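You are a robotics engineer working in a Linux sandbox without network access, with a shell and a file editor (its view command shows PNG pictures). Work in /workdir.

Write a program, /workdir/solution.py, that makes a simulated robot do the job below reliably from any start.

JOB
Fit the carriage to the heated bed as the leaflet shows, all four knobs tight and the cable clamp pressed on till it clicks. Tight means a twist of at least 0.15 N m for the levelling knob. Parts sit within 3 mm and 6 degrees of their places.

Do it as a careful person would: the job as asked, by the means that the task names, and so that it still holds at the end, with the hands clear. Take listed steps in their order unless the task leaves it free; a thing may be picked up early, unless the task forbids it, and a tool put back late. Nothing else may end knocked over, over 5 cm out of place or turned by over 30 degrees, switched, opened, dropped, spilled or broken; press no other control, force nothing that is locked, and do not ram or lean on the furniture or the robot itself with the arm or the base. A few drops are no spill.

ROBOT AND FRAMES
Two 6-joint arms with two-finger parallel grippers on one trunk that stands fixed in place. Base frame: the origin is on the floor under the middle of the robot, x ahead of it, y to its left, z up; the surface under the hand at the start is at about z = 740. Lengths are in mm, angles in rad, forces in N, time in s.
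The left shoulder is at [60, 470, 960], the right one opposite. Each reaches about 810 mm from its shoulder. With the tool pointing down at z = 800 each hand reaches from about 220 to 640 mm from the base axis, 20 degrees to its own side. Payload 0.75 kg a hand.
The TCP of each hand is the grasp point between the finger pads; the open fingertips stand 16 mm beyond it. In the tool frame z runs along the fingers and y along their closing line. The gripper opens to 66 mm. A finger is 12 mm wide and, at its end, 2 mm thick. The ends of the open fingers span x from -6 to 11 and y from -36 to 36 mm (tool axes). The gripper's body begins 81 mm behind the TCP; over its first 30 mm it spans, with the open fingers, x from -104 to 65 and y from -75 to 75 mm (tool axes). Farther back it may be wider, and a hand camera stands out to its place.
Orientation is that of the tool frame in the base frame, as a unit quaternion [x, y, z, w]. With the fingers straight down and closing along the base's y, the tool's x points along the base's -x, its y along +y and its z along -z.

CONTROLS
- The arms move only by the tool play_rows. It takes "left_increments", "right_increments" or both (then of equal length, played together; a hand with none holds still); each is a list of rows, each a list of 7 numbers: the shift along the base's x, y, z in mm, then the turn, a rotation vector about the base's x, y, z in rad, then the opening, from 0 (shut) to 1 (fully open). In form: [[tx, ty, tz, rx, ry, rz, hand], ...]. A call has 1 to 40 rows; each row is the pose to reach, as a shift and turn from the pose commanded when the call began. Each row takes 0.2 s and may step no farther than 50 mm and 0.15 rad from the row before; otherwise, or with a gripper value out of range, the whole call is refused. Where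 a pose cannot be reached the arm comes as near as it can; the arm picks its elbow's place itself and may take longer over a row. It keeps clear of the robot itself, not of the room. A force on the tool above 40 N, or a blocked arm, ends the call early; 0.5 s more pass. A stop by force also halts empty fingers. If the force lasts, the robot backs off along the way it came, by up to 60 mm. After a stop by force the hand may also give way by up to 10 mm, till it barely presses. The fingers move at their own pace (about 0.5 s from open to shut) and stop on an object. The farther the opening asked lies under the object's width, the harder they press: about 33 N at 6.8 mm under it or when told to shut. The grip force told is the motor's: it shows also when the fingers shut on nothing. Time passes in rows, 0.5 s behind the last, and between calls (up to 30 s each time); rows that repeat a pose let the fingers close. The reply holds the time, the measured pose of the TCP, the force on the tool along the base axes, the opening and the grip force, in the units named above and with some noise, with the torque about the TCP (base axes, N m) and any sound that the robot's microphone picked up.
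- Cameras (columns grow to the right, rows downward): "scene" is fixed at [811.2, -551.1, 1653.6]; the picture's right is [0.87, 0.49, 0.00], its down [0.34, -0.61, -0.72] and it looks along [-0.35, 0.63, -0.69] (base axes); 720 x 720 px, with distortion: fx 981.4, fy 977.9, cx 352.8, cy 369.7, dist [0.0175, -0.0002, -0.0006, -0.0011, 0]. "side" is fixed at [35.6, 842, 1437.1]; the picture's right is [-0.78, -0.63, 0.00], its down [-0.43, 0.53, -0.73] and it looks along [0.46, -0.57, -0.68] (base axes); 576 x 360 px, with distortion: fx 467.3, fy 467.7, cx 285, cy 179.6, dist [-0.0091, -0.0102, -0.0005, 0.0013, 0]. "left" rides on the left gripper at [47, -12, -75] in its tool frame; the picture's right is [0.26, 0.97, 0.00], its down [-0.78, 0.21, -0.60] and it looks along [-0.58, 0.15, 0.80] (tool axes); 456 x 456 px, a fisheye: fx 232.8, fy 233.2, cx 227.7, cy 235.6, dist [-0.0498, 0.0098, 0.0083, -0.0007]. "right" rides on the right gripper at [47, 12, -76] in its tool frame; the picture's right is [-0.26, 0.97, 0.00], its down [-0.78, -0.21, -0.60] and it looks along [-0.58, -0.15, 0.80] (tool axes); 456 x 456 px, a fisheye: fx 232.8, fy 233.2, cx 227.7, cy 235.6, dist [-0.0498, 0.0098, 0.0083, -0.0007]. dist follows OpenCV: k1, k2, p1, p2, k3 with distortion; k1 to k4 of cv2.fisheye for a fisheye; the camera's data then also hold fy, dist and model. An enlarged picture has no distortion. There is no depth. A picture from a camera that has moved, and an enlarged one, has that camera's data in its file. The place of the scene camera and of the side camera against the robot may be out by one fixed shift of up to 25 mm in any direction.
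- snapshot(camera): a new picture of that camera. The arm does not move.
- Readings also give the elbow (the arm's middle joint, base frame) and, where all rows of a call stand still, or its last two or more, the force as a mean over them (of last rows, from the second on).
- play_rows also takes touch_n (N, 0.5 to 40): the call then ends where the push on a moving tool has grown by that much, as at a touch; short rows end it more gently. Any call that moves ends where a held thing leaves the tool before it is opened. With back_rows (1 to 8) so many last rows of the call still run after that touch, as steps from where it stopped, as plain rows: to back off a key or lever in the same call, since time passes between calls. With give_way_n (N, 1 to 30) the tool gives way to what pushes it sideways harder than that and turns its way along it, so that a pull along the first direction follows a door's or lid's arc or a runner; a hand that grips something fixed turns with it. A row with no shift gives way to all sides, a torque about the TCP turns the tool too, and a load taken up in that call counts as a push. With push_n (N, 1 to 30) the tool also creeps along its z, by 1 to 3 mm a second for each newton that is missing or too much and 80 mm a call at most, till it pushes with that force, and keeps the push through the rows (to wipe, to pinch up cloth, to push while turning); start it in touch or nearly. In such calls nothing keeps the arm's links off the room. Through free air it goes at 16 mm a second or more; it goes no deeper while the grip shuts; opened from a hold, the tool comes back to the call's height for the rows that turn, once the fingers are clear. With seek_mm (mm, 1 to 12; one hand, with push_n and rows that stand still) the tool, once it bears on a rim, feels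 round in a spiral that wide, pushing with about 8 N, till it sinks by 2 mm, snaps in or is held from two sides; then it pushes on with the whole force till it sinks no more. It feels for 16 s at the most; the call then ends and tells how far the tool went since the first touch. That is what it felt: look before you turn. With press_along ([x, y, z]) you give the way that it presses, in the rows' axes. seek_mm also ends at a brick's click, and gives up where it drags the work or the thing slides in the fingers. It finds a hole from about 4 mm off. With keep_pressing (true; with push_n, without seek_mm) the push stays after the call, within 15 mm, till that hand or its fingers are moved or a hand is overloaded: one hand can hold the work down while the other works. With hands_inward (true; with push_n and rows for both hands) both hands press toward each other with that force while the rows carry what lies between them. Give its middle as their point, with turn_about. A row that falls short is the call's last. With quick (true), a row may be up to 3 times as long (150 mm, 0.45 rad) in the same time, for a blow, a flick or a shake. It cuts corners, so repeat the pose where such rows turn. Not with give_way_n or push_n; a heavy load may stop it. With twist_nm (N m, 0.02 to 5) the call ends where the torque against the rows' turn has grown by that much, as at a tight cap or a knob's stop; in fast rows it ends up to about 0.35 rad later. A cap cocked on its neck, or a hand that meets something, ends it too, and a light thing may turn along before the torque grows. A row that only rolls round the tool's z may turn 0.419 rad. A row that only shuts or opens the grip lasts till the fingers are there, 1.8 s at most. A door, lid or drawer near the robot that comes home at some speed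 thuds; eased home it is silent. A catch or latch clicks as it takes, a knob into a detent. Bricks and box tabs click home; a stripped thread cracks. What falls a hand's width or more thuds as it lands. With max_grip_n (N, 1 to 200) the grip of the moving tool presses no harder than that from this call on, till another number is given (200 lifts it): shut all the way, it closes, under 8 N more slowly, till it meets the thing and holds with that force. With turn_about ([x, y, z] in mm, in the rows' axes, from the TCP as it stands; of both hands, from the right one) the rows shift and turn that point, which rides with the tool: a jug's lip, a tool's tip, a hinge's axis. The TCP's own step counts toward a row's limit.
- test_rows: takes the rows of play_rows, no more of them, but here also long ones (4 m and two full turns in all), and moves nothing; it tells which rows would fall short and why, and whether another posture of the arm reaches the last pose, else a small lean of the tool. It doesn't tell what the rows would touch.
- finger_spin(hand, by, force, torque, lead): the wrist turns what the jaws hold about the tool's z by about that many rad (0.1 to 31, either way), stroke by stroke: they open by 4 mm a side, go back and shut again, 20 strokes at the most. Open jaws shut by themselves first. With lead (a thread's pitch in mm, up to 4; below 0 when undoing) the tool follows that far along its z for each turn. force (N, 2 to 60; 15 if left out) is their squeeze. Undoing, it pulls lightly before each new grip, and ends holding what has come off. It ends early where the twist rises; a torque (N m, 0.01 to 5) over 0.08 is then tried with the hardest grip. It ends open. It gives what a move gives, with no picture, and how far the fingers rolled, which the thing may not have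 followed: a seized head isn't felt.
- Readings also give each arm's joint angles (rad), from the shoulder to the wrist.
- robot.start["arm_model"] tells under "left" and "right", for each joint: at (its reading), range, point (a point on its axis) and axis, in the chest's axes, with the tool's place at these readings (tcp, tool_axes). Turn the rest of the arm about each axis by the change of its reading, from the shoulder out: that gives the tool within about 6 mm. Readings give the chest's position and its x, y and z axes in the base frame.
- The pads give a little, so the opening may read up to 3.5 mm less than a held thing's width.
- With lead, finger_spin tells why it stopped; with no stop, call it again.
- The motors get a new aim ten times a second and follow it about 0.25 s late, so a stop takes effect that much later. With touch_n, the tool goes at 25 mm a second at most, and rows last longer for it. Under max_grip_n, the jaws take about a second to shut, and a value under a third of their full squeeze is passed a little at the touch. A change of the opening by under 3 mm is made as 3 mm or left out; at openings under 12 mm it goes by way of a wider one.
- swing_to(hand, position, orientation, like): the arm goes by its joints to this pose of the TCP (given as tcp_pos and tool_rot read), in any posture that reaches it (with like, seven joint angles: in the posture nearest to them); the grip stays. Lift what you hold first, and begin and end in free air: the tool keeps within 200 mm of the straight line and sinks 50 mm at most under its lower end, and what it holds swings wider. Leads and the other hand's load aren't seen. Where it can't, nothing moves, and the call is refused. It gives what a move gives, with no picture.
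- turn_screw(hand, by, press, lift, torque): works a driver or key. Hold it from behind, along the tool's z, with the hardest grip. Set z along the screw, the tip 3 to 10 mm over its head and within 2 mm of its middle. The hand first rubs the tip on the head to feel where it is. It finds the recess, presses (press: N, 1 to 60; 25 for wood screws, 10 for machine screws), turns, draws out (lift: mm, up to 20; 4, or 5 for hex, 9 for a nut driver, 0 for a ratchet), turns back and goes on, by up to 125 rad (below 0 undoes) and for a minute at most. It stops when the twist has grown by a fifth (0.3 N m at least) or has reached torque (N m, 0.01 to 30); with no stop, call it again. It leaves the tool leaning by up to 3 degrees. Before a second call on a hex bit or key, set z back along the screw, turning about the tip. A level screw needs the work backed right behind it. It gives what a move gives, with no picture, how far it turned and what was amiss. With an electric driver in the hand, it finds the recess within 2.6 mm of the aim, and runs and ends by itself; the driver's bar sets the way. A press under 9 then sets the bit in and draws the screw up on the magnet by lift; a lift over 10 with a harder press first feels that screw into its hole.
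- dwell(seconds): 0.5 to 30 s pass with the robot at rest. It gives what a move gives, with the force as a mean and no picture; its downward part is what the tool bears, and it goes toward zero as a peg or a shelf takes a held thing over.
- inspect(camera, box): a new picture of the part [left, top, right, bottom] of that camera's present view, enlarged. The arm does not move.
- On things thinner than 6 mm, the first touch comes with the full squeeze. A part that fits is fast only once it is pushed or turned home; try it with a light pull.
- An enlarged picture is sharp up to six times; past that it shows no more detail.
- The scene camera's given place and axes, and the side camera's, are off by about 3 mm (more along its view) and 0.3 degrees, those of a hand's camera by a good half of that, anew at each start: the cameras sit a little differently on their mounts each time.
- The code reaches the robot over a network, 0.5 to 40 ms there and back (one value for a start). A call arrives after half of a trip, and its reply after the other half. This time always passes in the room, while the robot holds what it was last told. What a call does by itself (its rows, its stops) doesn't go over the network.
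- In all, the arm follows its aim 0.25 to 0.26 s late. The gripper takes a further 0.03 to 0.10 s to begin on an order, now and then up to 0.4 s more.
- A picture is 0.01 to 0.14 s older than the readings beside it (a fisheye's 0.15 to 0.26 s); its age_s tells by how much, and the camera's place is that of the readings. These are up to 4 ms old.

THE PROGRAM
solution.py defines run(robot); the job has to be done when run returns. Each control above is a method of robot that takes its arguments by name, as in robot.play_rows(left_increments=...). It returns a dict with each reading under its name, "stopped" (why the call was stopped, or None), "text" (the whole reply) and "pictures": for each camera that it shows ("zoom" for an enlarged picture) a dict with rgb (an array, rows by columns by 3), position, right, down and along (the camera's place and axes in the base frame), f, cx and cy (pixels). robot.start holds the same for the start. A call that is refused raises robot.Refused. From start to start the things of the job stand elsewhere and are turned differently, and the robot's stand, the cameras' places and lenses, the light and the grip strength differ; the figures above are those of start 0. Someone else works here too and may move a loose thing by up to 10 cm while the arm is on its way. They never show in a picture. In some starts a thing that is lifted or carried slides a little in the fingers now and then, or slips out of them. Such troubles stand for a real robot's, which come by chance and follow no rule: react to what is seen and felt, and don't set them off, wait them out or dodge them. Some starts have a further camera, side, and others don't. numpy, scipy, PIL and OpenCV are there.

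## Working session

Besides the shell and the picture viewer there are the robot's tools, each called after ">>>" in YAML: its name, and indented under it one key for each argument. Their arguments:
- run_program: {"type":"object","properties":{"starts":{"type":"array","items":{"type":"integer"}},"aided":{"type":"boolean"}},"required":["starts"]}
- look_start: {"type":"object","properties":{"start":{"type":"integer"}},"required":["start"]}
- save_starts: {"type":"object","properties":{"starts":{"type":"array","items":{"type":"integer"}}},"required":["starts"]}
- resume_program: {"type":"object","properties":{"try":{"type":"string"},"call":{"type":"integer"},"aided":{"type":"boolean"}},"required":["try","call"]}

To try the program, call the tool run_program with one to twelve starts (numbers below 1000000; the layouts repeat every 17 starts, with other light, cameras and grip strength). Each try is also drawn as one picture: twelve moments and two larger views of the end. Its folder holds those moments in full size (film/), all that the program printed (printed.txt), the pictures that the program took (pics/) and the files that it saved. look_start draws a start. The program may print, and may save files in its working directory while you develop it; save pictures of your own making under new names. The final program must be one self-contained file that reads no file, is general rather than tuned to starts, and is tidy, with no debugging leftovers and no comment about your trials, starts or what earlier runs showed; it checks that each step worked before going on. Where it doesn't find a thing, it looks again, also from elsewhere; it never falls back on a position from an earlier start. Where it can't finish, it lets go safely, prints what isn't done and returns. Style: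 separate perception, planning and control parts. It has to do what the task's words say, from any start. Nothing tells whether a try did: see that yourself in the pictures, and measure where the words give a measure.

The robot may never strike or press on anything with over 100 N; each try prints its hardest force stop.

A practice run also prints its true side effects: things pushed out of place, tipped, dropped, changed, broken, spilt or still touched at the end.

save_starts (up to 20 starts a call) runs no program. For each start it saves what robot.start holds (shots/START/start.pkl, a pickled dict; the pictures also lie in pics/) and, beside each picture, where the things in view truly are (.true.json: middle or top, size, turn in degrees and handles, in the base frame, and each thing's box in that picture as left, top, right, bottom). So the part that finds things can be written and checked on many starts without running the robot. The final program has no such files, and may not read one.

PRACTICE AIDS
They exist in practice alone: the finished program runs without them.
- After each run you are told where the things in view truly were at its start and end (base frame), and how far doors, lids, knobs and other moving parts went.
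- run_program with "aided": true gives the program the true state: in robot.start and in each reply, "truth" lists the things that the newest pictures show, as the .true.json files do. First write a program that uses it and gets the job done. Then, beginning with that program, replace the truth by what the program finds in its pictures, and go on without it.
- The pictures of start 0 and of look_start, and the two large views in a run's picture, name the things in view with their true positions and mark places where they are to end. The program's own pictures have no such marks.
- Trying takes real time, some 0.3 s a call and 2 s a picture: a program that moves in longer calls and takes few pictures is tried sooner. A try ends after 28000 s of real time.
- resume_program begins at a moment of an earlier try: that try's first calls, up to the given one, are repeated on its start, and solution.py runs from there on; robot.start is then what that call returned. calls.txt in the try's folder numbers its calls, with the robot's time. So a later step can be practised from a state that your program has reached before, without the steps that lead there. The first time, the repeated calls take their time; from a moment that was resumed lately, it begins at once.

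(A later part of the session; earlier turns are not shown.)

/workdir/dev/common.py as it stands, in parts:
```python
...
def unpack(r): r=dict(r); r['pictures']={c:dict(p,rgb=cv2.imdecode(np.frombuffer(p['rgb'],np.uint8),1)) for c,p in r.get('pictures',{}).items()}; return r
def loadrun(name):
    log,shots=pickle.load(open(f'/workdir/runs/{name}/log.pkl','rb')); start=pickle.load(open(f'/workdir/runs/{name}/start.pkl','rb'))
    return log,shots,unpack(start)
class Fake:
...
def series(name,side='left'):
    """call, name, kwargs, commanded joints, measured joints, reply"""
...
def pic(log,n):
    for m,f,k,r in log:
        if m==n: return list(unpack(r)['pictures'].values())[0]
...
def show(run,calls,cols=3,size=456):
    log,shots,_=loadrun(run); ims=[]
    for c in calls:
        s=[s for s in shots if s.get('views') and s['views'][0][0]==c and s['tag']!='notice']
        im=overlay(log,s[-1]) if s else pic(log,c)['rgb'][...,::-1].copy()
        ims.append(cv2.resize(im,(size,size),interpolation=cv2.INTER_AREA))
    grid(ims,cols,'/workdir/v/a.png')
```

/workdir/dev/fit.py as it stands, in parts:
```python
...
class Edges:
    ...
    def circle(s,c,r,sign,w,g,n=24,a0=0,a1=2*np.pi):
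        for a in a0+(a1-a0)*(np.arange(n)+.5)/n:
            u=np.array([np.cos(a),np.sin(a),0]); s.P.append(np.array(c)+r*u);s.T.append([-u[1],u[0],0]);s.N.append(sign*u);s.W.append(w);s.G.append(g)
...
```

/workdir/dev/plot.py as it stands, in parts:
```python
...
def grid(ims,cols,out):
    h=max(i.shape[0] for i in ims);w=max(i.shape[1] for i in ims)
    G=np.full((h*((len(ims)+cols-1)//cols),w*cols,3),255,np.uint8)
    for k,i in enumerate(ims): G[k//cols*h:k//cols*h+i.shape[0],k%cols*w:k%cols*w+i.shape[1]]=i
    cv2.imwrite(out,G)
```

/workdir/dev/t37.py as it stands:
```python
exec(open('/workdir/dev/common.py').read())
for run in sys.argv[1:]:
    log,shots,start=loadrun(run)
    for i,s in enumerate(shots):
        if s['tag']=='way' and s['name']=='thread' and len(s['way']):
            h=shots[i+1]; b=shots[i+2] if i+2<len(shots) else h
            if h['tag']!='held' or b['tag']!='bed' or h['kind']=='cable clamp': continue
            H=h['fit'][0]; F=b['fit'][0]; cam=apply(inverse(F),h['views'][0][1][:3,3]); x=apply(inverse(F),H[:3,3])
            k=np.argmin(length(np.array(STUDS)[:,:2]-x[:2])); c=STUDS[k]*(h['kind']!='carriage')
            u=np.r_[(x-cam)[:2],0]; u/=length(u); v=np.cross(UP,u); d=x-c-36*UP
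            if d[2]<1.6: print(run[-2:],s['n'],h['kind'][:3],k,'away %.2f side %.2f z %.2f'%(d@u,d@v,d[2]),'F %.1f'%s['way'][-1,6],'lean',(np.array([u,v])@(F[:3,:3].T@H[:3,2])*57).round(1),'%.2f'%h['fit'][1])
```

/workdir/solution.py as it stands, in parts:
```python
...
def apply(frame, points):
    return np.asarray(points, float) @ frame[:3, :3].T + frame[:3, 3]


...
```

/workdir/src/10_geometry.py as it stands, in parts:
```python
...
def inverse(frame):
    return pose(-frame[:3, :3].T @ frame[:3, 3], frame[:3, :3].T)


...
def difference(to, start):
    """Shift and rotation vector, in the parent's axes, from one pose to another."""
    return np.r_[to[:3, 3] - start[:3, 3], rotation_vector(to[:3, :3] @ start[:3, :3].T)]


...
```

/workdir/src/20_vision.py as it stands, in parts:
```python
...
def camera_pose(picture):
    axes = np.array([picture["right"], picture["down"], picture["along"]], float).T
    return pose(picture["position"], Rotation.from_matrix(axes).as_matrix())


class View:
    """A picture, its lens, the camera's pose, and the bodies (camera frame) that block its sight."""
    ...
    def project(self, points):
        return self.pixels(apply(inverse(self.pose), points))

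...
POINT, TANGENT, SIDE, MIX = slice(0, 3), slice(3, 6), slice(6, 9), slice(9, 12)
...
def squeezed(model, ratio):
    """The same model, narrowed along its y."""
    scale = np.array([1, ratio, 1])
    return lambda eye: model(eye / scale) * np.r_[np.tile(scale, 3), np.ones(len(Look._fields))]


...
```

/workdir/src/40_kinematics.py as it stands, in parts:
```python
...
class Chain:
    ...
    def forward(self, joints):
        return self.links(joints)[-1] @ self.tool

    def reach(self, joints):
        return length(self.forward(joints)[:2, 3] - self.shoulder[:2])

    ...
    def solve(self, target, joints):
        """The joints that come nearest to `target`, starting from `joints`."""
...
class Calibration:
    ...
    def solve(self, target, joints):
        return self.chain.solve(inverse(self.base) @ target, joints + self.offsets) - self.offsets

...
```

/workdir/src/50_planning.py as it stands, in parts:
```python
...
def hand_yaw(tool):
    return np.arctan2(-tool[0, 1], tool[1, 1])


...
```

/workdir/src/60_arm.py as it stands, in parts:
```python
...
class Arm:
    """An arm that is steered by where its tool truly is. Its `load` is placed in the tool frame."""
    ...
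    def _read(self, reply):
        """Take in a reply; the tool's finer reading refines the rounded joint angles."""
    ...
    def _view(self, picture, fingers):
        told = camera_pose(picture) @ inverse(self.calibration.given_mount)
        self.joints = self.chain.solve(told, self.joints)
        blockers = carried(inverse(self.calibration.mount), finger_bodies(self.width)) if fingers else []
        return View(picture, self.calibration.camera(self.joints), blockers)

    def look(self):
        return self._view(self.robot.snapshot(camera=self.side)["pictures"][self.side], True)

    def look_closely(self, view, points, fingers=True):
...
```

```bash
cd /workdir && python3 dev/t37.py 026_start29 026_start18 | head -70; grep -n "" runs/026_start29/trace.txt | sed -n '60,150p' | cut -c1-200
```

```text
29 195 spa 0 away 0.88 side -0.29 z 1.43 F 4.4 lean [ 1.  -0.5] 0.73
29 225 spa 0 away -1.89 side 0.46 z -1.03 F -0.7 lean [ 0.9 -0. ] 0.75
29 310 spa 0 away -1.93 side 0.16 z -1.36 F 0.0 lean [ 1.3 -0.2] 0.75
29 386 spa 1 away -0.20 side 2.12 z -0.04 F 5.5 lean [-1.9 -0.7] 0.66
29 410 spa 1 away 0.20 side 2.25 z 0.00 F 5.5 lean [-2. -1.] 0.66
29 556 spa 1 away -0.22 side 2.62 z 0.02 F 4.1 lean [-2.2 -0.8] 0.65
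29 627 spa 1 away 0.04 side 2.02 z -0.03 F 5.2 lean [-1.9 -0.8] 0.71
29 652 spa 1 away 0.24 side 1.82 z -0.25 F 4.1 lean [-1.5 -0.7] 0.75
29 674 spa 1 away -0.45 side 1.52 z 0.98 F 4.3 lean [-1.6 -0.7] 0.74
29 716 spa 1 away 0.10 side 2.07 z 1.32 F 4.2 lean [-1.7 -0.4] 0.75
29 741 spa 1 away -0.52 side 1.88 z 1.18 F 4.8 lean [-1.8 -0.2] 0.74
29 865 spa 1 away -0.06 side 2.07 z 0.01 F 5.2 lean [-1.9 -0.7] 0.74
29 899 spa 1 away 0.09 side 1.62 z -0.34 F 6.2 lean [-1.4 -0.5] 0.76
29 929 spa 1 away 0.26 side 1.62 z -0.52 F 6.4 lean [-1.7 -0.6] 0.76
29 1008 spa 1 away -1.22 side 1.17 z 0.22 F 4.1 lean [-1.6 -1.3] 0.78
29 1106 spa 1 away -0.68 side 1.93 z -0.39 F 5.0 lean [-2.2 -0.7] 0.64
29 1162 spa 1 away 0.08 side 2.23 z -0.48 F 5.5 lean [-1.6 -1.5] 0.71
29 1195 spa 1 away 0.36 side 2.33 z -0.21 F 5.3 lean [-2.  -0.8] 0.68
29 1237 spa 1 away 0.66 side 1.82 z -0.92 F 5.4 lean [-1.9 -1.3] 0.71
29 1319 spa 1 away -0.57 side 1.53 z -0.32 F 4.4 lean [-2.4 -1.1] 0.67
29 1383 spa 2 away -1.09 side 1.03 z -3.91 F 3.3 lean [-0.9 -1.3] 0.74
29 1454 spa 3 away 1.18 side 1.57 z 0.59 F 4.0 lean [-0.3  1.7] 0.78
29 1479 spa 3 away 0.34 side 1.32 z 0.60 F 4.3 lean [0.1 1.6] 0.78
29 1509 spa 3 away 0.75 side 1.28 z 0.65 F 5.4 lean [-0.4  1.5] 0.78
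29 1536 spa 3 away 0.60 side 1.46 z 0.54 F 4.6 lean [-0.1  1.7] 0.78
29 1570 spa 3 away 0.69 side 1.36 z 0.54 F 4.1 lean [-0.4  1.8] 0.77
29 1598 spa 3 away 0.66 side 1.23 z 0.66 F 4.8 lean [-0.1  1.4] 0.78
29 1634 spa 3 away 0.82 side 0.94 z 0.64 F 5.5 lean [-0.4  1.5] 0.77
29 1703 spa 3 away 1.51 side 1.63 z 0.25 F 4.7 lean [-0.   1.6] 0.77
29 1730 spa 3 away -0.30 side -0.87 z -2.89 F 0.1 lean [-0.1  1.6] 0.78
29 1877 car 3 away 0.36 side 0.19 z -2.45 F -0.7 lean [-1.6  0.7] 0.99
18 278 spa 0 away -2.04 side -0.00 z -3.58 F 1.6 lean [ 0.  -0.1] 0.68
18 340 spa 1 away -0.41 side -1.39 z -0.30 F 4.5 lean [-1. -1.] 0.60
18 375 spa 1 away -0.93 side -1.63 z 0.22 F 5.2 lean [-1.  -0.4] 0.52
18 419 spa 1 away -0.53 side -1.32 z -0.09 F 5.2 lean [-1.5 -0.8] 0.58
18 472 spa 1 away -0.60 side -1.53 z -0.07 F 5.0 lean [-1.1 -0.3] 0.59
18 506 spa 1 away 2.56 side -1.76 z -6.08 F 5.1 lean [-22.3  -1. ] 0.57
18 558 spa 1 away 1.64 side -0.57 z -8.65 F 2.5 lean [-1.4 -1. ] 0.63
18 632 spa 1 away -0.01 side -1.48 z -0.16 F 4.3 lean [-1.4 -1.4] 0.67
18 662 spa 1 away -0.48 side -1.48 z -0.02 F 4.9 lean [-1.5 -1.4] 0.60
18 688 spa 1 away -0.25 side -1.65 z 0.14 F 4.3 lean [-1.2 -0.7] 0.60
18 729 spa 1 away -0.85 side -1.58 z 0.23 F 4.3 lean [-1.2 -0.2] 0.59
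18 755 spa 1 away -0.35 side -1.23 z 0.16 F 4.6 lean [-1.3 -0.6] 0.61
18 790 spa 1 away -0.90 side -1.64 z 0.13 F 4.3 lean [-1.2 -0.3] 0.62
18 839 spa 1 away -0.19 side -1.51 z 0.24 F 4.4 lean [-1.2 -0.8] 0.60
18 873 spa 1 away 0.35 side -2.50 z 0.28 F 4.6 lean [-1.6 -0.2] 0.62
18 959 spa 1 away -0.48 side -1.69 z -0.44 F 4.4 lean [-1.  -1.5] 0.59
18 1043 spa 1 away -0.10 side -1.78 z -0.45 F 4.5 lean [-1.4 -0.9] 0.56
18 1185 spa 1 away -0.75 side -1.67 z 0.11 F 5.0 lean [-1.  -0.4] 0.53
18 1212 spa 1 away -1.00 side -0.61 z 0.01 F 5.3 lean [-1.3 -0. ] 0.56
18 1251 spa 1 away -0.19 side -1.58 z -0.11 F 5.0 lean [-1.  -0.4] 0.56
18 1296 spa 1 away -0.44 side -1.50 z 0.04 F 4.6 lean [-1.6 -0. ] 0.53
18 1330 spa 1 away 0.15 side -1.98 z -0.04 F 4.6 lean [-1.2 -0.2] 0.55
18 1365 spa 1 away -0.44 side -1.74 z 0.07 F 5.1 lean [-1.1 -0.2] 0.50
18 1392 spa 1 away -0.45 side -1.68 z -0.00 F 5.1 lean [-1.1 -0.3] 0.53
18 1480 spa 1 away -0.07 side -0.96 z -0.42 F 4.1 lean [-1.6 -1.2] 0.57
18 1515 spa 1 away -0.32 side -1.97 z -0.27 F 4.4 lean [-1.  -0.6] 0.59
18 1548 spa 1 away -0.58 side -1.77 z -0.20 F 4.9 lean [-1.  -0.4] 0.56
18 1576 spa 1 away -0.37 side -1.49 z -0.32 F 4.1 lean [-1.2 -0.6] 0.59
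18 1622 spa 1 away -0.20 side -0.91 z -0.07 F 4.2 lean [-1.4 -0.5] 0.57
18 1653 spa 1 away -0.50 side -1.51 z -0.13 F 4.7 lean [-1.2 -0.2] 0.54
18 1681 spa 1 away -0.68 side -1.33 z -0.09 F 4.1 lean [-1.2 -0.3] 0.54
18 1710 spa 1 away -0.43 side -1.76 z -0.21 F 4.1 lean [-0.9 -0.3] 0.54
60:[151 217]  settle 5 [-0.08 0.67 -1.54]
61:[153 217]  held 0.73/76 [ 0.04 -0.01 -0.02 0. -0.09 -0. ]
62:[153 217]  bed True 0.88/422 [ 0.17 -0.4 -0.26 -0.19 0.35 0.06]
63:[195 248]  thread 42 end [-0.42 0.26 -1.33 -0.93 -0.66 0.21 4.38]
64:[197 248]  held 0.73/76 [ 0. 0.01 0.02 0. -0.03 -0. ]
65:[197 248]  bed True 0.86/406 [ 0.03 0.15 -0.01 -0.03 0.05 0.05]
66:[201 251]  held 0.73/76 [-0.02 -0.01 -0.01 -0.02 0.07 0. ]
67:[201 251]  bed True 0.87/469 [ 0. -0.17 -0.04 0.01 -0.01 -0.01]
68:[208 259]  settle 7 [ 0.36 -0.21 1.62]
69:[210 259]  held 0.73/76 [ 0. -0. -0. 0. -0. 0.]
70:[210 259]  bed True 0.88/418 [-0.01 0.21 0.1 -0.01 0.01 0.02]
71:[225 270]  thread 15 end [ 0.88 -0.43 4.34 -0.7 -1.59 -0.01 -0.7 ] at entry [ 0.75 -0.44 -0.01 0.3 ]
72:[227 270]  held 0.75/78 [-0.52 0.45 1.57 -0.14 -0.82 -0.01]
73:[227 270]  bed True 0.86/407 [-0.08 -0.1 -0.14 0.05 0. -0. ]
74:[231 273]  held 0.75/78 [-0.02 0.02 0.11 -0.05 -0.15 -0. ]
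75:[231 273]  bed True 0.86/462 [-0.23 0.22 -0.04 0.01 -0.06 -0.03]
76:[238 282]  settle 7 [ 0.25 -0.48 1.91]
77:[240 282]  held 0.76/79 [ 0.01 -0.01 -0.04 0.02 0.05 -0. ]
78:[240 282]  bed True 0.88/396 [-0.06 0.07 0.34 -0.07 0.05 0.02]
79:[251 290]  thread 11 end [-1.65 0.34 -4.02 -0.52 -0.3 0.45 4.44]
80:[253 290]  held 0.76/79 [ 0.02 0. -0. 0.03 -0.03 -0. ]
81:[253 290]  bed True 0.87/391 [-0.21 -0.08 0.15 0.02 0.02 0.02]
82:[256 292]  held 0.76/79 [-0.03 -0. 0.01 -0.02 0.07 0. ]
83:[256 292]  bed True 0.86/471 [ 0.14 -0.02 -0.64 0.02 -0.06 -0.02]
84:[269 305]  settle 13 [ 0.57 -0.86 0.11]
85:[271 305]  held 0.76/79 [ 0.01 -0. -0. -0. -0.01 -0. ]
86:[271 305]  bed True 0.88/418 [ 0.04 0.19 0.53 -0.01 0.07 0.03]
87:[310 333]  thread 39 end [ 0.96 -0.58 5.17 -0.95 -0.95 0.17 0.02] at entry [-0.7 -0.28 0.09 -2.8 ]
88:[312 333]  held 0.75/78 [-0.01 -0. 0. -0.01 0.03 0. ]
89:[312 333]  bed True 0.85/405 [-0.15 -0.14 -0.63 0. -0.03 -0.02]
90:[327 347]  lower 15 end [-0.64 -0.08 -0.75 -1.2 -1.25 -0.05 6.45]
91:[327 347] release left
92:[330 351] see_seated
93:[331 351]  bed True 0.84/502 [ 1.32 -0.85 0.26 -0.01 -0.08 0.17]
94:[332 351]  standing spacer 0.91/95 [488.33 227.32 745.2 ] [-0.1 0.19 1.9 ] T(491,234,752 y-111 t0)
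95:[332 351]===== carry_out 2 spacer T(428,303,758 y-87 t0)
96:[332 351] pick left [359.44 33.44 740.6 ]
97:[335 355]  standing spacer 1.00/104 [359.02 34.8 742.14] [-0.42 1.36 1.54] T(364,40,749 y-88 t0)
98:[342 364]   settle 6 [0.58 0.26 0.91]
99:[343 366]  gripped left 14.7 tilt 0.00 open 31 yaw -0.81
100:[346 368]  held 0.77/80 [-0.99 -0.42 -0.5 -0.2 -0.19 0. ]
101:[346 368] land
102:[350 379]  held 0.65/68 [ 0.01 0.01 -0.05 0.04 -0.1 -0. ]
103:[350 379]  bed True 0.87/643 [1.25 0.17 0.42 0.03 0.64 0.13]
104:[354 384]  settle 4 [-0.6 1.49 1.31]
105:[356 384]  held 0.67/70 [-0.02 -0. -0.03 -0.07 0.01 0.01]
106:[356 384]  bed True 0.82/579 [ 0.31 -0.39 0.09 -0.04 -0. -0.1 ]
107:[386 406]  thread 30 end [ 0.43 -0. 0.23 -0.62 -1.8 -0.39 5.46] at entry [ 0.31 0.05 -0.39 4.61]
108:[388 406]  held 0.66/69 [ 0.04 -0.02 0.1 0.09 0.06 -0. ]
109:[388 406]  bed True 0.82/492 [-0.05 0.23 -0.01 -0.01 0.04 0.02]
110:[392 409]  held 0.65/68 [ 0. 0.01 -0.01 0. -0.08 -0. ]
111:[392 409]  bed True 0.85/636 [ 0.09 -0.29 -0.14 0.01 -0.06 0. ]
112:[396 414]  settle 4 [0.19 1.25 1.75]
113:[398 414]  held 0.67/70 [-0.01 -0.01 -0.04 -0.09 -0.01 -0. ]
114:[398 414]  bed True 0.85/594 [-0.57 0.16 0.4 -0.02 0.1 -0.02]
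115:[410 423]  thread 12 end [ 0.22 0.04 0.49 -0.39 -1.91 -0.17 5.53] at entry [-0.15 0.12 -0.18 2.92]
116:[412 423]  held 0.66/69 [ 0.01 0.01 0.04 0.08 0.05 -0. ]
117:[412 423]  bed True 0.86/492 [ 0.24 0.04 -0.3 -0. -0.04 -0.01]
118:[416 426]  held 0.68/71 [ 0.01 -0.01 -0.03 -0.1 -0.15 0. ]
119:[416 426]  bed True 0.86/655 [ 0.11 0.17 -0.07 0.01 -0.06 0.03]
120:[421 432]  settle 5 [0.26 0.21 0.61]
121:[423 432]  held 0.67/70 [ 0.02 -0.02 0.06 0.04 0.06 -0. ]
122:[423 432]  bed True 0.83/591 [ 0.03 -0.26 0.16 0.03 -0.01 -0.01]
123:[430 438]  thread 7 end [-1.76 0.54 -3.23 -0.43 -1.13 -0.26 4.13]
124:[432 438]  held 0.70/73 [-0.03 0.03 -0.08 -0.08 -0.07 0. ]
125:[432 438]  bed True 0.82/518 [-0.38 0.19 -0.09 -0.01 0.09 0.01]
126:[436 441]  held 0.66/69 [ 0.01 -0. 0.03 0.06 0.03 -0. ]
127:[436 441]  bed True 0.86/642 [ 0.31 0.17 0.06 0.06 -0.11 -0.03]
128:[442 448]  settle 6 [0.88 0.25 1.99]
129:[444 448]  held 0.68/71 [-0. -0.02 0.01 -0.04 0.04 0. ]
130:[444 448]  bed True 0.86/629 [ 0.01 -0.27 -0.05 -0.05 0.08 0.02]
131:[449 452]  thread 5 end [-2.65 0.69 -6.17 -0.12 -0.27 -0.21 4.6 ]
132:[451 452]  held 0.69/72 [-0.01 0.01 -0.03 -0.02 -0.05 0. ]
133:[451 452]  bed True 0.85/570 [-0. 0.42 -0.09 -0.03 0.04 -0. ]
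134:[455 455]  held 0.66/69 [ 0.01 -0. 0.02 0.04 0.01 -0. ]
135:[455 455]  bed True 0.85/655 [-0.19 -0.42 0.17 0.01 -0.12 -0.05]
136:[462 463]  settle 7 [ 0.13 -0.67 1.32]
137:[464 463]  held 0.64/67 [ 0.01 -0.02 0.05 0.04 0.06 -0. ]
138:[464 463]  bed True 0.84/621 [ 0.08 0.19 -0.18 0.02 0.08 0.04]
139:[473 470]  thread 9 end [-0.79 0.83 -2.77 -0.48 -0.96 0.23 4.07]
140:[475 470]  held 0.67/70 [-0.03 0.02 -0.07 -0.08 -0.04 0. ]
141:[475 470]  bed True 0.86/541 [ 0.02 -0.09 0.03 -0.04 0.02 0.01]
142:[479 473]  held 0.66/69 [ 0.01 -0.01 0.04 0.05 0.03 -0. ]
143:[479 473]  bed True 0.85/666 [ 0.03 -0.36 0.26 -0.02 -0.02 -0. ]
144:[485 480]  settle 6 [0.76 0.38 1.52]
145:[487 480]  held 0.67/70 [ 0. -0.01 0.03 -0. 0.04 -0. ]
146:[487 480]  bed True 0.84/623 [ 0.1 0.24 -0.42 0.06 -0.01 -0. ]
147:[497 487]  thread 10 end [-1.7 0.22 -2.6 -0.19 -0.99 0.15 4.35]
148:[499 487]  held 0.67/70 [-0.01 0.01 -0.04 -0.05 -0.03 0. ]
149:[499 487]  bed True 0.82/539 [-0.23 0.11 0.36 0. 0.03 -0. ]
150:[503 490]  held 0.66/69 [-0.01 0.01 -0.03 -0.01 -0.01 0. ]
```

```bash
cd /workdir && cat > dev/t38.py <<'E'
exec(open('/workdir/dev/common.py').read())
log,shots,start=loadrun('026_start29')
for s in shots:
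    if 340<=s['n']<=412 and s['tag'] in('held','bed'):
        P=s['fit'][0]; print(s['n'],s['tag'],s['views'][0][0],P[:3,3],'z-axis',P[:3,2]*57, apply(P,[-72,-72,36]) if s['tag']=='bed' else '')
    elif 340<=s['n']<=412 and s['tag']=='way': print(s['n'],s['way'][-1])
E
python3 dev/t38.py; diff <(cat src/*.py) <(head -n $(cat src/*.py | wc -l) solution.py) | head; ls runs/026_start29 | head -20
```

```text
346 held 346 [358.48  33.23 799.23] z-axis [ 0.02  0.13 57.  ] 
350 held 350 [344.55 361.94 799.66] z-axis [-0.18 -0.3  57.  ] 
350 bed 349 [414.82 296.32 740.69] z-axis [ 0.52 -0.13 57.  ] [340.13 365.09 777.52]
356 held 356 [344.28 363.01 788.83] z-axis [ 0.56 -0.09 57.  ] 
356 bed 355 [415.14 295.92 740.78] z-axis [ 0.51 -0.09 57.  ] [340.56 364.84 777.56]
386 [ 0.43 -0.    0.23 -0.62 -1.8  -0.39  5.46]
388 held 388 [339.3  363.31 777.57] z-axis [ 2.43 -0.81 56.94] 
388 bed 387 [415.09 296.15 740.77] z-axis [ 0.55 -0.08 57.  ] [340.52 365.05 777.6 ]
392 held 392 [344.75 360.83 799.15] z-axis [ 0.71 -0.17 57.  ] 
392 bed 391 [415.17 295.86 740.63] z-axis [ 0.49 -0.09 57.  ] [340.56 364.76 777.38]
398 held 398 [345.11 362.42 789.46] z-axis [ 0.54 -0.03 57.  ] 
398 bed 397 [414.6  296.02 741.03] z-axis [ 0.59 -0.07 57.  ] [340.08 364.95 777.9 ]
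410 [ 0.22  0.04  0.49 -0.39 -1.91 -0.17  5.53]
412 held 412 [338.71 363.4  777.56] z-axis [ 2.67 -0.58 56.93] 
412 bed 411 [414.84 296.06 740.73] z-axis [ 0.56 -0.07 57.  ] [340.3  365.   777.54]
calls.txt
film
film.png
log.pkl
pics
printed.txt
solution.py
start.pkl
states.pkl
trace.txt
```

```bash
cd /workdir && cat > dev/t38.py <<'E'
exec(open('/workdir/dev/common.py').read())
log,shots,start=loadrun('026_start29')
for n,f,k,r in log:
    if 376<=n<=389 or 405<=n<=413: print(n,f,r.get('clock'),r.get('left_tcp_pos'),r.get('left_joint angles'),[np.array(p['position']) for p in r['pictures'].values()], r.get('left_ft_force'))
for s in shots:
    if s['n']==386 and s['tag']=='way': print(s['way'])
E
python3 dev/t38.py
```

```text
376 swing_to 398.8 [343.5, 368.3, 799.8] [0.351, 0.225, 0.0, 2.271, -0.019, 0.665, 2.512] [] [-0.5, 0.4, 5.9]
377 swing_to 399.5 [342.9, 368.9, 799.7] [0.351, 0.225, 0.0, 2.271, -0.019, 0.668, 2.512] [] [-5.9, 2.0, 1.4]
378 swing_to 400.2 [342.9, 368.9, 799.7] [0.351, 0.225, 0.0, 2.271, -0.019, 0.67, 2.512] [] [-6.8, 2.0, 2.0]
379 swing_to 400.9 [342.9, 368.9, 799.7] [0.351, 0.225, 0.0, 2.271, -0.019, 0.67, 2.512] [] [-4.9, 1.8, 1.4]
380 swing_to 401.7 [342.9, 368.9, 799.7] [0.351, 0.225, 0.0, 2.271, -0.019, 0.67, 2.512] [] [-2.3, -0.3, 2.1]
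381 swing_to 402.4 [342.8, 368.9, 799.6] [0.351, 0.225, 0.0, 2.271, -0.019, 0.67, 2.512] [] [-1.9, 0.4, 1.1]
382 swing_to 403.1 [342.6, 368.6, 799.6] [0.353, 0.225, 0.0, 2.271, -0.019, 0.67, 2.513] [] [-1.4, 1.8, 0.9]
383 swing_to 403.8 [341.7, 368.5, 799.5] [0.353, 0.227, 0.0, 2.271, -0.019, 0.674, 2.519] [] [-0.1, -0.6, 6.1]
384 swing_to 404.5 [341.4, 369.0, 798.6] [0.353, 0.229, 0.0, 2.271, -0.019, 0.674, 2.519] [] [-0.7, 1.4, 4.6]
385 swing_to 405.2 [340.9, 369.0, 797.6] [0.353, 0.232, 0.0, 2.271, -0.019, 0.672, 2.519] [] [1.0, 1.1, 5.5]
386 swing_to 406.0 [340.7, 369.1, 797.2] [0.353, 0.234, 0.0, 2.271, -0.019, 0.672, 2.519] [] [-1.5, 1.7, 9.0]
387 snapshot None None None [array([379.4, 333.8, 871.1])] None
388 inspect None None None [array([379.4, 333.8, 871.1])] None
389 play_rows 407.8 [341.8, 368.9, 818.6] [0.353, 0.175, 0.0, 2.253, -0.017, 0.754, 2.519] [] [-0.6, 0.0, -10.6]
405 swing_to 419.5 [342.5, 368.4, 801.2] [0.349, 0.222, 0.0, 2.271, -0.01, 0.675, 2.506] [] [-4.7, 1.2, 3.7]
406 swing_to 420.2 [341.9, 368.7, 799.9] [0.349, 0.225, 0.0, 2.271, -0.01, 0.675, 2.505] [] [-5.6, 1.6, 3.1]
407 swing_to 421.0 [341.6, 368.8, 799.4] [0.349, 0.227, 0.0, 2.271, -0.01, 0.675, 2.505] [] [-3.4, 1.4, 5.2]
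408 swing_to 421.7 [341.2, 369.1, 798.3] [0.349, 0.23, 0.0, 2.271, -0.01, 0.675, 2.505] [] [-2.6, 0.2, 3.2]
409 swing_to 422.4 [340.7, 369.3, 797.3] [0.349, 0.234, 0.0, 2.271, -0.01, 0.675, 2.505] [] [0.6, 0.7, 6.1]
410 swing_to 423.1 [340.5, 369.3, 797.1] [0.349, 0.234, 0.0, 2.271, -0.01, 0.675, 2.505] [] [-0.8, 0.5, 9.6]
411 snapshot None None None [array([379.1, 334.1, 871. ])] None
412 inspect None None None [array([379.1, 334.1, 871. ])] None
413 play_rows 425.0 [341.2, 370.1, 818.8] [0.351, 0.171, 0.0, 2.257, -0.019, 0.752, 2.513] [] [0.1, 0.0, -10.5]
[[ -7.44   1.15 -11.07   0.21   0.69  -0.21  -0.43]
 [ -7.04   2.38 -11.03   0.52   0.64  -0.52   2.43]
 [ -6.83   2.26 -10.36   0.48   0.53  -0.53   3.41]
 [ -3.36   1.25  -8.23   0.15  -0.44  -0.5    1.32]
 [ -3.12   1.11  -7.37   0.08  -0.63  -0.51   1.53]
 [ -3.11   1.14  -6.93   0.06  -0.65  -0.47   3.18]
 [ -3.33   1.13  -5.45   0.05  -0.68  -0.51   2.39]
 [ -3.01   1.15  -3.87  -0.02  -0.85  -0.47   1.26]
 [ -2.86   1.13  -3.7   -0.03  -0.89  -0.47   0.89]
 [ -2.8    1.22  -3.69  -0.05  -0.9   -0.42   0.83]
 [ -2.67   1.2   -3.64  -0.07  -0.94  -0.42   0.65]
 [ -2.67   1.2   -3.64  -0.07  -0.94  -0.42   0.65]
 [ -2.61   1.21  -3.49  -0.08  -0.97  -0.42   0.24]
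 [ -2.06   1.09  -3.34  -0.12  -1.1   -0.41  -0.06]
 [ -0.25  -0.38  -3.1   -0.54  -1.55  -0.53   2.13]
 [  0.13   0.63  -2.91  -0.33  -1.66  -0.5    1.57]
 [ -0.49   0.72  -2.72  -0.25  -1.5   -0.16   1.32]
 [ -0.4    0.71  -2.37  -0.25  -1.55  -0.09   0.41]
 [ -0.39   0.7   -2.3   -0.26  -1.56  -0.09   0.24]
 [ -2.68   0.8   -2.4   -0.31  -0.95  -0.04   0.48]
 [ -1.99   0.26  -2.3   -0.39  -1.14  -0.06   0.33]
 [ -1.92   0.24  -2.36  -0.41  -1.19  -0.06   0.22]
 [ -1.92   0.24  -2.36  -0.41  -1.19  -0.06   0.22]
 [ -1.92   0.24  -2.36  -0.41  -1.19  -0.06   0.22]
 [ -1.82   0.24  -2.28  -0.41  -1.21  -0.05   0.1 ]
 [ -1.62   0.57  -2.27  -0.41  -1.22  -0.09   0.13]
 [ -0.66   0.58  -2.07  -0.5   -1.47  -0.37   2.2 ]
 [ -0.25   0.12  -1.23  -0.57  -1.62  -0.39   3.06]
 [  0.2    0.1   -0.22  -0.59  -1.72  -0.39   3.79]
 [  0.43  -0.     0.23  -0.62  -1.8   -0.39   5.46]]
```

```bash
cd /workdir && cat > dev/t38.py <<'E'
exec(open('/workdir/dev/common.py').read())
log,shots,start=loadrun('026_start29')
arm=Arm(Fake(start),'left')
np.set_printoptions(precision=4)
for n,f,k,r in log:
    if n in(354,355,356,386,387,388,410,411,412):
        if r['pictures'] and f in('snapshot','inspect'):
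            p=list(unpack(r)['pictures'].values())[0]; 
            told=camera_pose(p)@inverse(arm.calibration.given_mount)
            j=arm.joints.copy(); arm._view(p,False)
            print(n,f,arm.joints,arm.chain.forward(arm.joints)[:3,3],told[:3,3], (arm.joints-j)*1e3)
        else: arm._read(r); print(n,f,arm.joints,arm.chain.forward(arm.joints)[:3,3])
E
python3 dev/t38.py
```

```text
354 play_rows [ 0.3489  0.1937  2.2751 -0.0208  0.6749  2.5131] [345.239  368.9238 808.5713]
355 snapshot [ 0.3542  0.1934  2.2753 -0.0199  0.6766  2.5188] [344.3115 367.455  808.6089] [344.3115 367.455  808.6089] [ 5.2406 -0.2168  0.1486  0.9481  1.7252  5.7088]
356 inspect [ 0.3542  0.1934  2.2753 -0.0199  0.6766  2.5188] [344.3115 367.455  808.6089] [344.3115 367.455  808.6089] [0. 0. 0. 0. 0. 0.]
386 swing_to [ 0.3528  0.2337  2.2716 -0.019   0.6724  2.519 ] [340.7517 369.0622 797.1462]
387 snapshot [ 0.3584  0.2333  2.2716 -0.0185  0.6739  2.5255] [339.9317 367.5366 797.2848] [339.9317 367.5366 797.2848] [ 5.5668 -0.4548  0.0455  0.4771  1.5203  6.5789]
388 inspect [ 0.3584  0.2333  2.2716 -0.0185  0.6739  2.5255] [339.9317 367.5366 797.2848] [339.9317 367.5366 797.2848] [0. 0. 0. 0. 0. 0.]
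410 swing_to [ 0.349   0.2342  2.271  -0.0105  0.6749  2.5047] [340.4823 369.2753 797.1241]
411 snapshot [ 0.3549  0.2337  2.2711 -0.01    0.6775  2.5102] [339.406  367.7419 797.2626] [339.406  367.7419 797.2626] [ 5.9128 -0.4539  0.1014  0.4269  2.5959  5.42  ]
412 inspect [ 0.3549  0.2337  2.2711 -0.01    0.6775  2.5102] [339.406  367.7419 797.2626] [339.406  367.7419 797.2626] [0. 0. 0. 0. 0. 0.]
```

```bash
cd /workdir && cat > dev/t39.py <<'E'
exec(open('/workdir/dev/common.py').read())
np.set_printoptions(precision=2)
for run in sys.argv[1:]:
    log,shots,start=loadrun(run)
    arm=Arm(Fake(start),'left'); rows=[]
    print(run,'given',arm.calibration.given_mount[:3,3])
    for n,f,k,r in log[1:]:
        if f=='snapshot' and k['camera']=='left':
            p=r['pictures']['left']; C=camera_pose(p); T=arm.chain.forward(arm.joints)
            rows.append((n,T,C))
        elif f not in('inspect','snapshot'): arm._read(r)
    for n,T,C in rows[:16]:
        d=difference(C,T@arm.calibration.given_mount)
        print(n,'yaw %.2f'%hand_yaw(T),'tool',(inverse(T)@C)[:3,3],'base diff',d[:3],d[3:]*1e3,'rot in tool',T[:3,:3].T@d[3:]*1e3)
    # fit: C.pos = T@m + b
    A=np.vstack([np.c_[T[:3,:3],np.eye(3)] for n,T,C in rows]); y=np.concatenate([C[:3,3]-T[:3,3] for n,T,C in rows])
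    x=np.linalg.lstsq(A,y,rcond=None)[0]; print('m,b',x,'res',(A@x-y).reshape(-1,3).std(0))
E
python3 dev/t39.py 026_start29 026_start18
```

```text
026_start29 given [ 47.05 -13.45 -75.83]
5 yaw 0.00 tool [ 47.41 -13.27 -75.89] base diff [-0.36  0.18  0.06] [-0.2  -0.69  0.55] rot in tool [ 0.2  -0.69 -0.55]
6 yaw 0.00 tool [ 47.31 -13.27 -75.89] base diff [-0.26  0.18  0.06] [-0.24 -0.81  0.56] rot in tool [ 0.24 -0.81 -0.56]
9 yaw 2.62 tool [ 47.34 -11.77 -76.09] base diff [-0.52 -1.65  0.12] [0.19 2.48 0.3 ] rot in tool [-1.09 -2.24  0.14]
12 yaw 3.13 tool [ 46.68 -11.41 -75.74] base diff [-0.4  -2.05 -0.02] [ 0.78  1.56 -0.02] rot in tool [ 0.74 -1.56 -0.21]
14 yaw -2.59 tool [ 46.45 -11.53 -75.76] base diff [ 0.51 -1.95  0.08] [0.13 1.25 0.29] rot in tool [ 0.61 -1.01 -0.51]
16 yaw -1.02 tool [ 46.2  -12.98 -75.46] base diff [ 0.89 -0.54 -0.03] [-1.2   0.89  1.44] rot in tool [ 0.77 -0.56 -1.84]
20 yaw -1.55 tool [ 46.45 -12.74 -75.75] base diff [ 0.73 -0.59 -0.08] [-1.37  0.96  1.05] rot in tool [ 1.01 -1.33 -1.05]
22 yaw -1.04 tool [ 46.24 -13.09 -75.56] base diff [ 0.74 -0.55  0.07] [-1.17  0.51 -0.5 ] rot in tool [ 1.14 -0.75  0.06]
24 yaw 0.02 tool [ 47.08 -13.31 -76.05] base diff [-0.11  0.15  0.19] [-0.43  0.04 -0.42] rot in tool [0.56 0.04 0.22]
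26 yaw 1.59 tool [ 47.89 -12.39 -75.96] base diff [-1.05 -0.86  0.1 ] [1.02 0.14 0.47] rot in tool [-0.13 -1.02 -0.45]
28 yaw 2.11 tool [ 47.41 -11.82 -76.19] base diff [-1.17 -1.25  0.12] [0.35 1.4  0.66] rot in tool [-1.19 -1.04 -0.16]
30 yaw 2.11 tool [ 47.77 -12.11 -75.85] base diff [-0.78 -1.3  -0.01] [0.46 1.49 0.62] rot in tool [-1.04 -1.17 -0.58]
33 yaw 0.03 tool [ 46.85 -13.18 -75.88] base diff [0.19 0.28 0.07] [0.21 0.33 0.35] rot in tool [-0.23  0.34 -0.33]
35 yaw -0.37 tool [ 47.01 -13.42 -76.07] base diff [-0.02  0.04  0.24] [-1.14  0.78  0.06] rot in tool [ 1.26  0.31 -0.46]
44 yaw -0.17 tool [ 47.08 -13.2  -76.31] base diff [0.   0.24 0.49] [-0.55  0.48  0.39] rot in tool [ 0.61  0.39 -0.4 ]
48 yaw 0.13 tool [ 47.43 -13.28 -76.09] base diff [-0.45  0.12  0.15] [ 0.16  0.07 -0.42] rot in tool [-0.05  0.05  0.45]
m,b [ 47.14 -12.48 -75.4   -0.13  -0.82   0.53] res [0.16 0.13 0.14]
026_start18 given [ 46.7  -11.79 -75.81]
5 yaw 0.00 tool [ 46.53 -11.65 -76.03] base diff [0.17 0.13 0.22] [-0.28 -0.87 -0.49] rot in tool [ 0.28 -0.87  0.49]
6 yaw 0.00 tool [ 46.53 -11.65 -76.03] base diff [0.17 0.13 0.22] [-0.28 -0.91 -0.5 ] rot in tool [ 0.28 -0.91  0.5 ]
9 yaw -3.14 tool [ 47.25 -13.17 -75.68] base diff [ 0.45  1.38 -0.34] [ 0.76  1.51 -0.38] rot in tool [ 0.85 -1.51  0.05]
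11 yaw -3.13 tool [ 47.91 -13.12 -75.7 ] base diff [ 1.18  1.35 -0.19] [ 0.67  0.36 -1.1 ] rot in tool [ 0.71 -0.38  1.07]
13 yaw -2.08 tool [ 48.04 -12.29 -76.32] base diff [ 0.25  1.49 -0.12] [-0.34  0.39 -0.58] rot in tool [ 0.41 -0.49  0.45]
15 yaw -1.57 tool [ 47.62 -12.11 -76.2 ] base diff [-0.31  0.93  0.36] [-1.   -0.81  0.1 ] rot in tool [-0.81 -1.01 -0.02]
17 yaw -0.50 tool [ 46.72 -11.6  -75.81] base diff [ 0.07  0.17 -0.02] [ 0.45 -0.53 -1.04] rot in tool [-0.18 -0.2   1.22]
19 yaw -0.51 tool [ 47.15 -11.86 -76.33] base diff [-0.56  0.24  0.31] [ 0.22 -1.39 -0.83] rot in tool [-0.47 -1.07  1.14]
21 yaw 0.56 tool [ 46.42 -12.17 -75.51] base diff [ 0.52 -0.13 -0.18] [ 0.88 -1.48 -1.55] rot in tool [ 0.58 -1.71  1.45]
23 yaw 1.58 tool [ 46.22 -12.99 -75.54] base diff [ 1.2   0.55 -0.13] [ 0.98 -0.22 -1.1 ] rot in tool [ 0.59 -1.02  0.91]
25 yaw 2.11 tool [ 46.84 -13.08 -75.84] base diff [ 1.18  0.54 -0.03] [ 0.67  0.94 -0.02] rot in tool [-0.47 -1.05 -0.04]
27 yaw 2.09 tool [ 46.53 -13.12 -75.81] base diff [ 1.09  0.8  -0.02] [1.37 0.49 0.13] rot in tool [ 0.14 -1.43 -0.3 ]
30 yaw 0.01 tool [ 46.81 -12.03 -76.04] base diff [-0.1  -0.23  0.24] [-0.23 -1.03 -0.69] rot in tool [ 0.24 -1.    0.74]
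32 yaw -0.39 tool [ 46.97 -11.6  -75.94] base diff [-0.2   0.28  0.04] [-0.28 -0.18  0.21] rot in tool [ 0.13 -0.28 -0.24]
40 yaw -0.20 tool [ 46.83 -11.89 -75.59] base diff [-0.16 -0.08 -0.21] [ 1.   -0.58 -1.12] rot in tool [-1.15 -0.33  1.08]
118 yaw -0.23 tool [ 47.06 -11.92 -75.97] base diff [-0.37 -0.05  0.18] [ 1.26 -1.6  -1.38] rot in tool [-1.65 -1.21  1.36]
m,b [ 47.12 -12.5  -75.43   0.47   0.61   0.45] res [0.14 0.15 0.15]
```

```bash
cd /workdir && python3 - <<'E'
import re
p='src/60_arm.py'; s=open(p).read()
s=s.replace('''        told = camera_pose(picture) @ inverse(self.calibration.given_mount)
        self.joints = self.chain.solve(told, self.joints)
        blockers''','''        blockers''')
s=s.replace('''    def look(self):
        return''','''    def look(self):
        self._read(self.robot.dwell(seconds=0.5))
        return''')
open(p,'w').write(s)
E
cat > dev/t40.py <<'E'
exec(open('/workdir/dev/common.py').read())
run=sys.argv[1]; calls=list(map(int,sys.argv[2:]))
log,shots,start=loadrun(run); ims=[]
for c in calls:
    s=[s for s in shots if s.get('views') and s['views'][0][0]==c and s['tag']=='held'][-1]
    p=pic(log,c); v=View(p,s['views'][0][1]); F=s['fit'][0]
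    im=p['rgb'][...,::-1].copy(); k=700/im.shape[0]; im=cv2.resize(im,None,fx=k,fy=k,interpolation=cv2.INTER_CUBIC)
    E=squeezed(spacer_edges,.96)((inverse(F)@v.pose)[:3,3])
    for u in v.project(apply(F,E[:,POINT])): cv2.circle(im,tuple(((u+.5)*k).astype(int).tolist()),2,(0,255,0),-1)
    cv2.putText(im,str(c),(4,16),0,.6,(255,255,255),2); ims.append(im)
grid(ims,2,'/workdir/v/a.png')
E
python3 dev/t40.py 026_start29 210 227 388 1456
```

```text
(no output)
```

View /workdir/v/a.png

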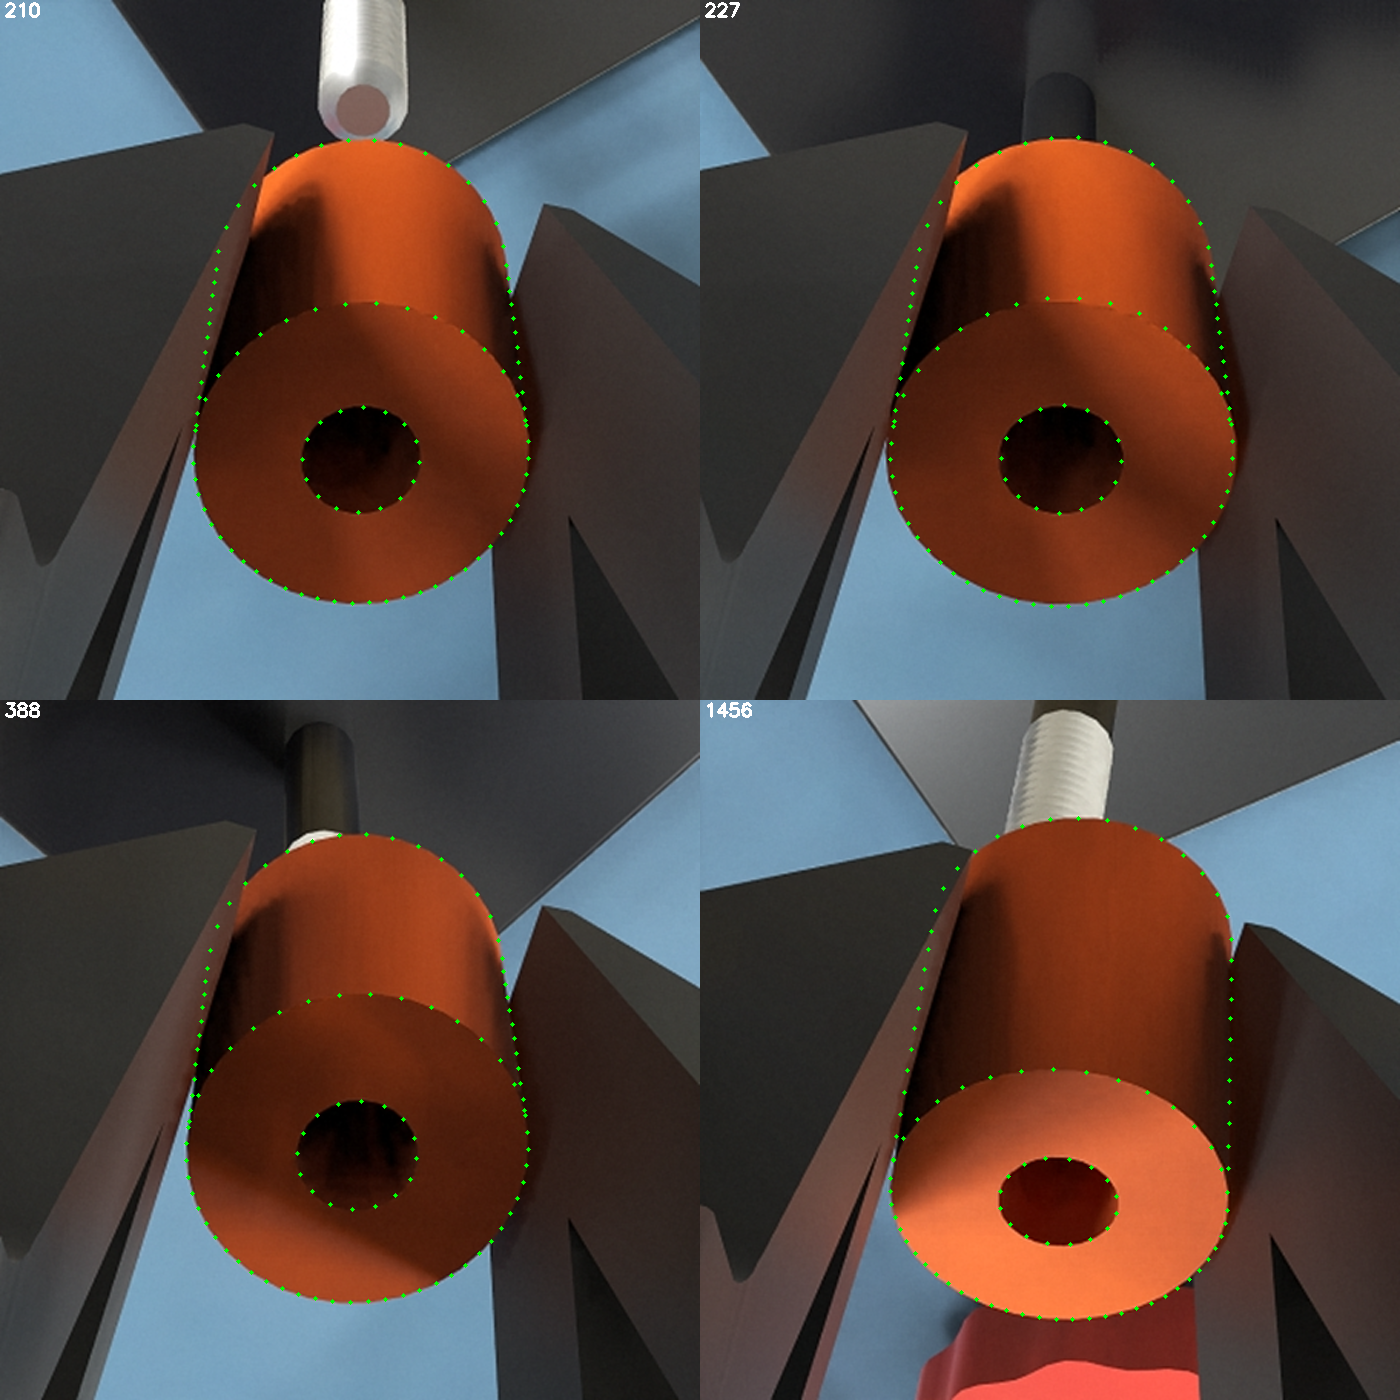

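```bash
cd /workdir && cat > dev/t41.py <<'E'
exec(open('/workdir/dev/common.py').read())
from collections import defaultdict
for run in sys.argv[1:]:
    log,shots,start=loadrun(run); arm,S=series(run); by={s[0]:s for s in S}
    D=defaultdict(list)
    for s in shots:
        if s['tag']=='way' and s['name']=='thread':
            W=s['way']; n=len(W)
            for i,w in enumerate(W):
                c=by.get(s['n']-n+1+i)
                if c is None or i==0: continue
                p=by.get(c[0]-1)
                if w[2]<-1.5 and c[3][1]>p[3][1]+1e-3: D[int(round(arm.chain.reach(c[4])/20)*20)].append((w[6],(c[3]-c[4])[1]*1e3))
    for r in sorted(D):
        A=np.array(D[r]); print(run,r,len(A),'F pct 10/50/90/100',np.percentile(A[:,0],[10,50,90,100]),'lag',np.percentile(A[:,1],[10,50,90,100]))
E
python3 dev/t41.py 026_start29 026_start18 025_start29
```

```text
026_start29 300 182 F pct 10/50/90/100 [1.06 2.5  3.8  5.27] lag [-1.48  0.65  2.56  4.67]
026_start29 380 64 F pct 10/50/90/100 [0.24 1.35 2.12 2.32] lag [-3.35 -1.31  0.1   0.49]
026_start29 400 25 F pct 10/50/90/100 [-1.52 -0.21  1.64  5.31] lag [-6.86 -4.36 -0.8   6.22]
026_start29 440 6 F pct 10/50/90/100 [-0.28  0.55  0.8   0.8 ] lag [-4.92 -3.18 -2.64 -2.63]
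026_start29 460 7 F pct 10/50/90/100 [0.1  0.67 1.24 1.86] lag [-4.39 -3.13 -1.84 -0.45]
026_start29 500 42 F pct 10/50/90/100 [-10.12  -0.44   1.19   4.44] lag [-29.28  -5.97  -2.08   5.72]
026_start18 400 220 F pct 10/50/90/100 [-0.1   0.71  1.68  2.47] lag [-4.24 -2.64 -0.76  0.81]
026_start18 560 5 F pct 10/50/90/100 [-0.65 -0.22  0.25  0.53] lag [-7.28 -6.13 -4.86 -4.13]
026_start18 580 5 F pct 10/50/90/100 [-1.01 -0.06  0.45  0.69] lag [-8.67 -6.   -4.55 -3.89]
```

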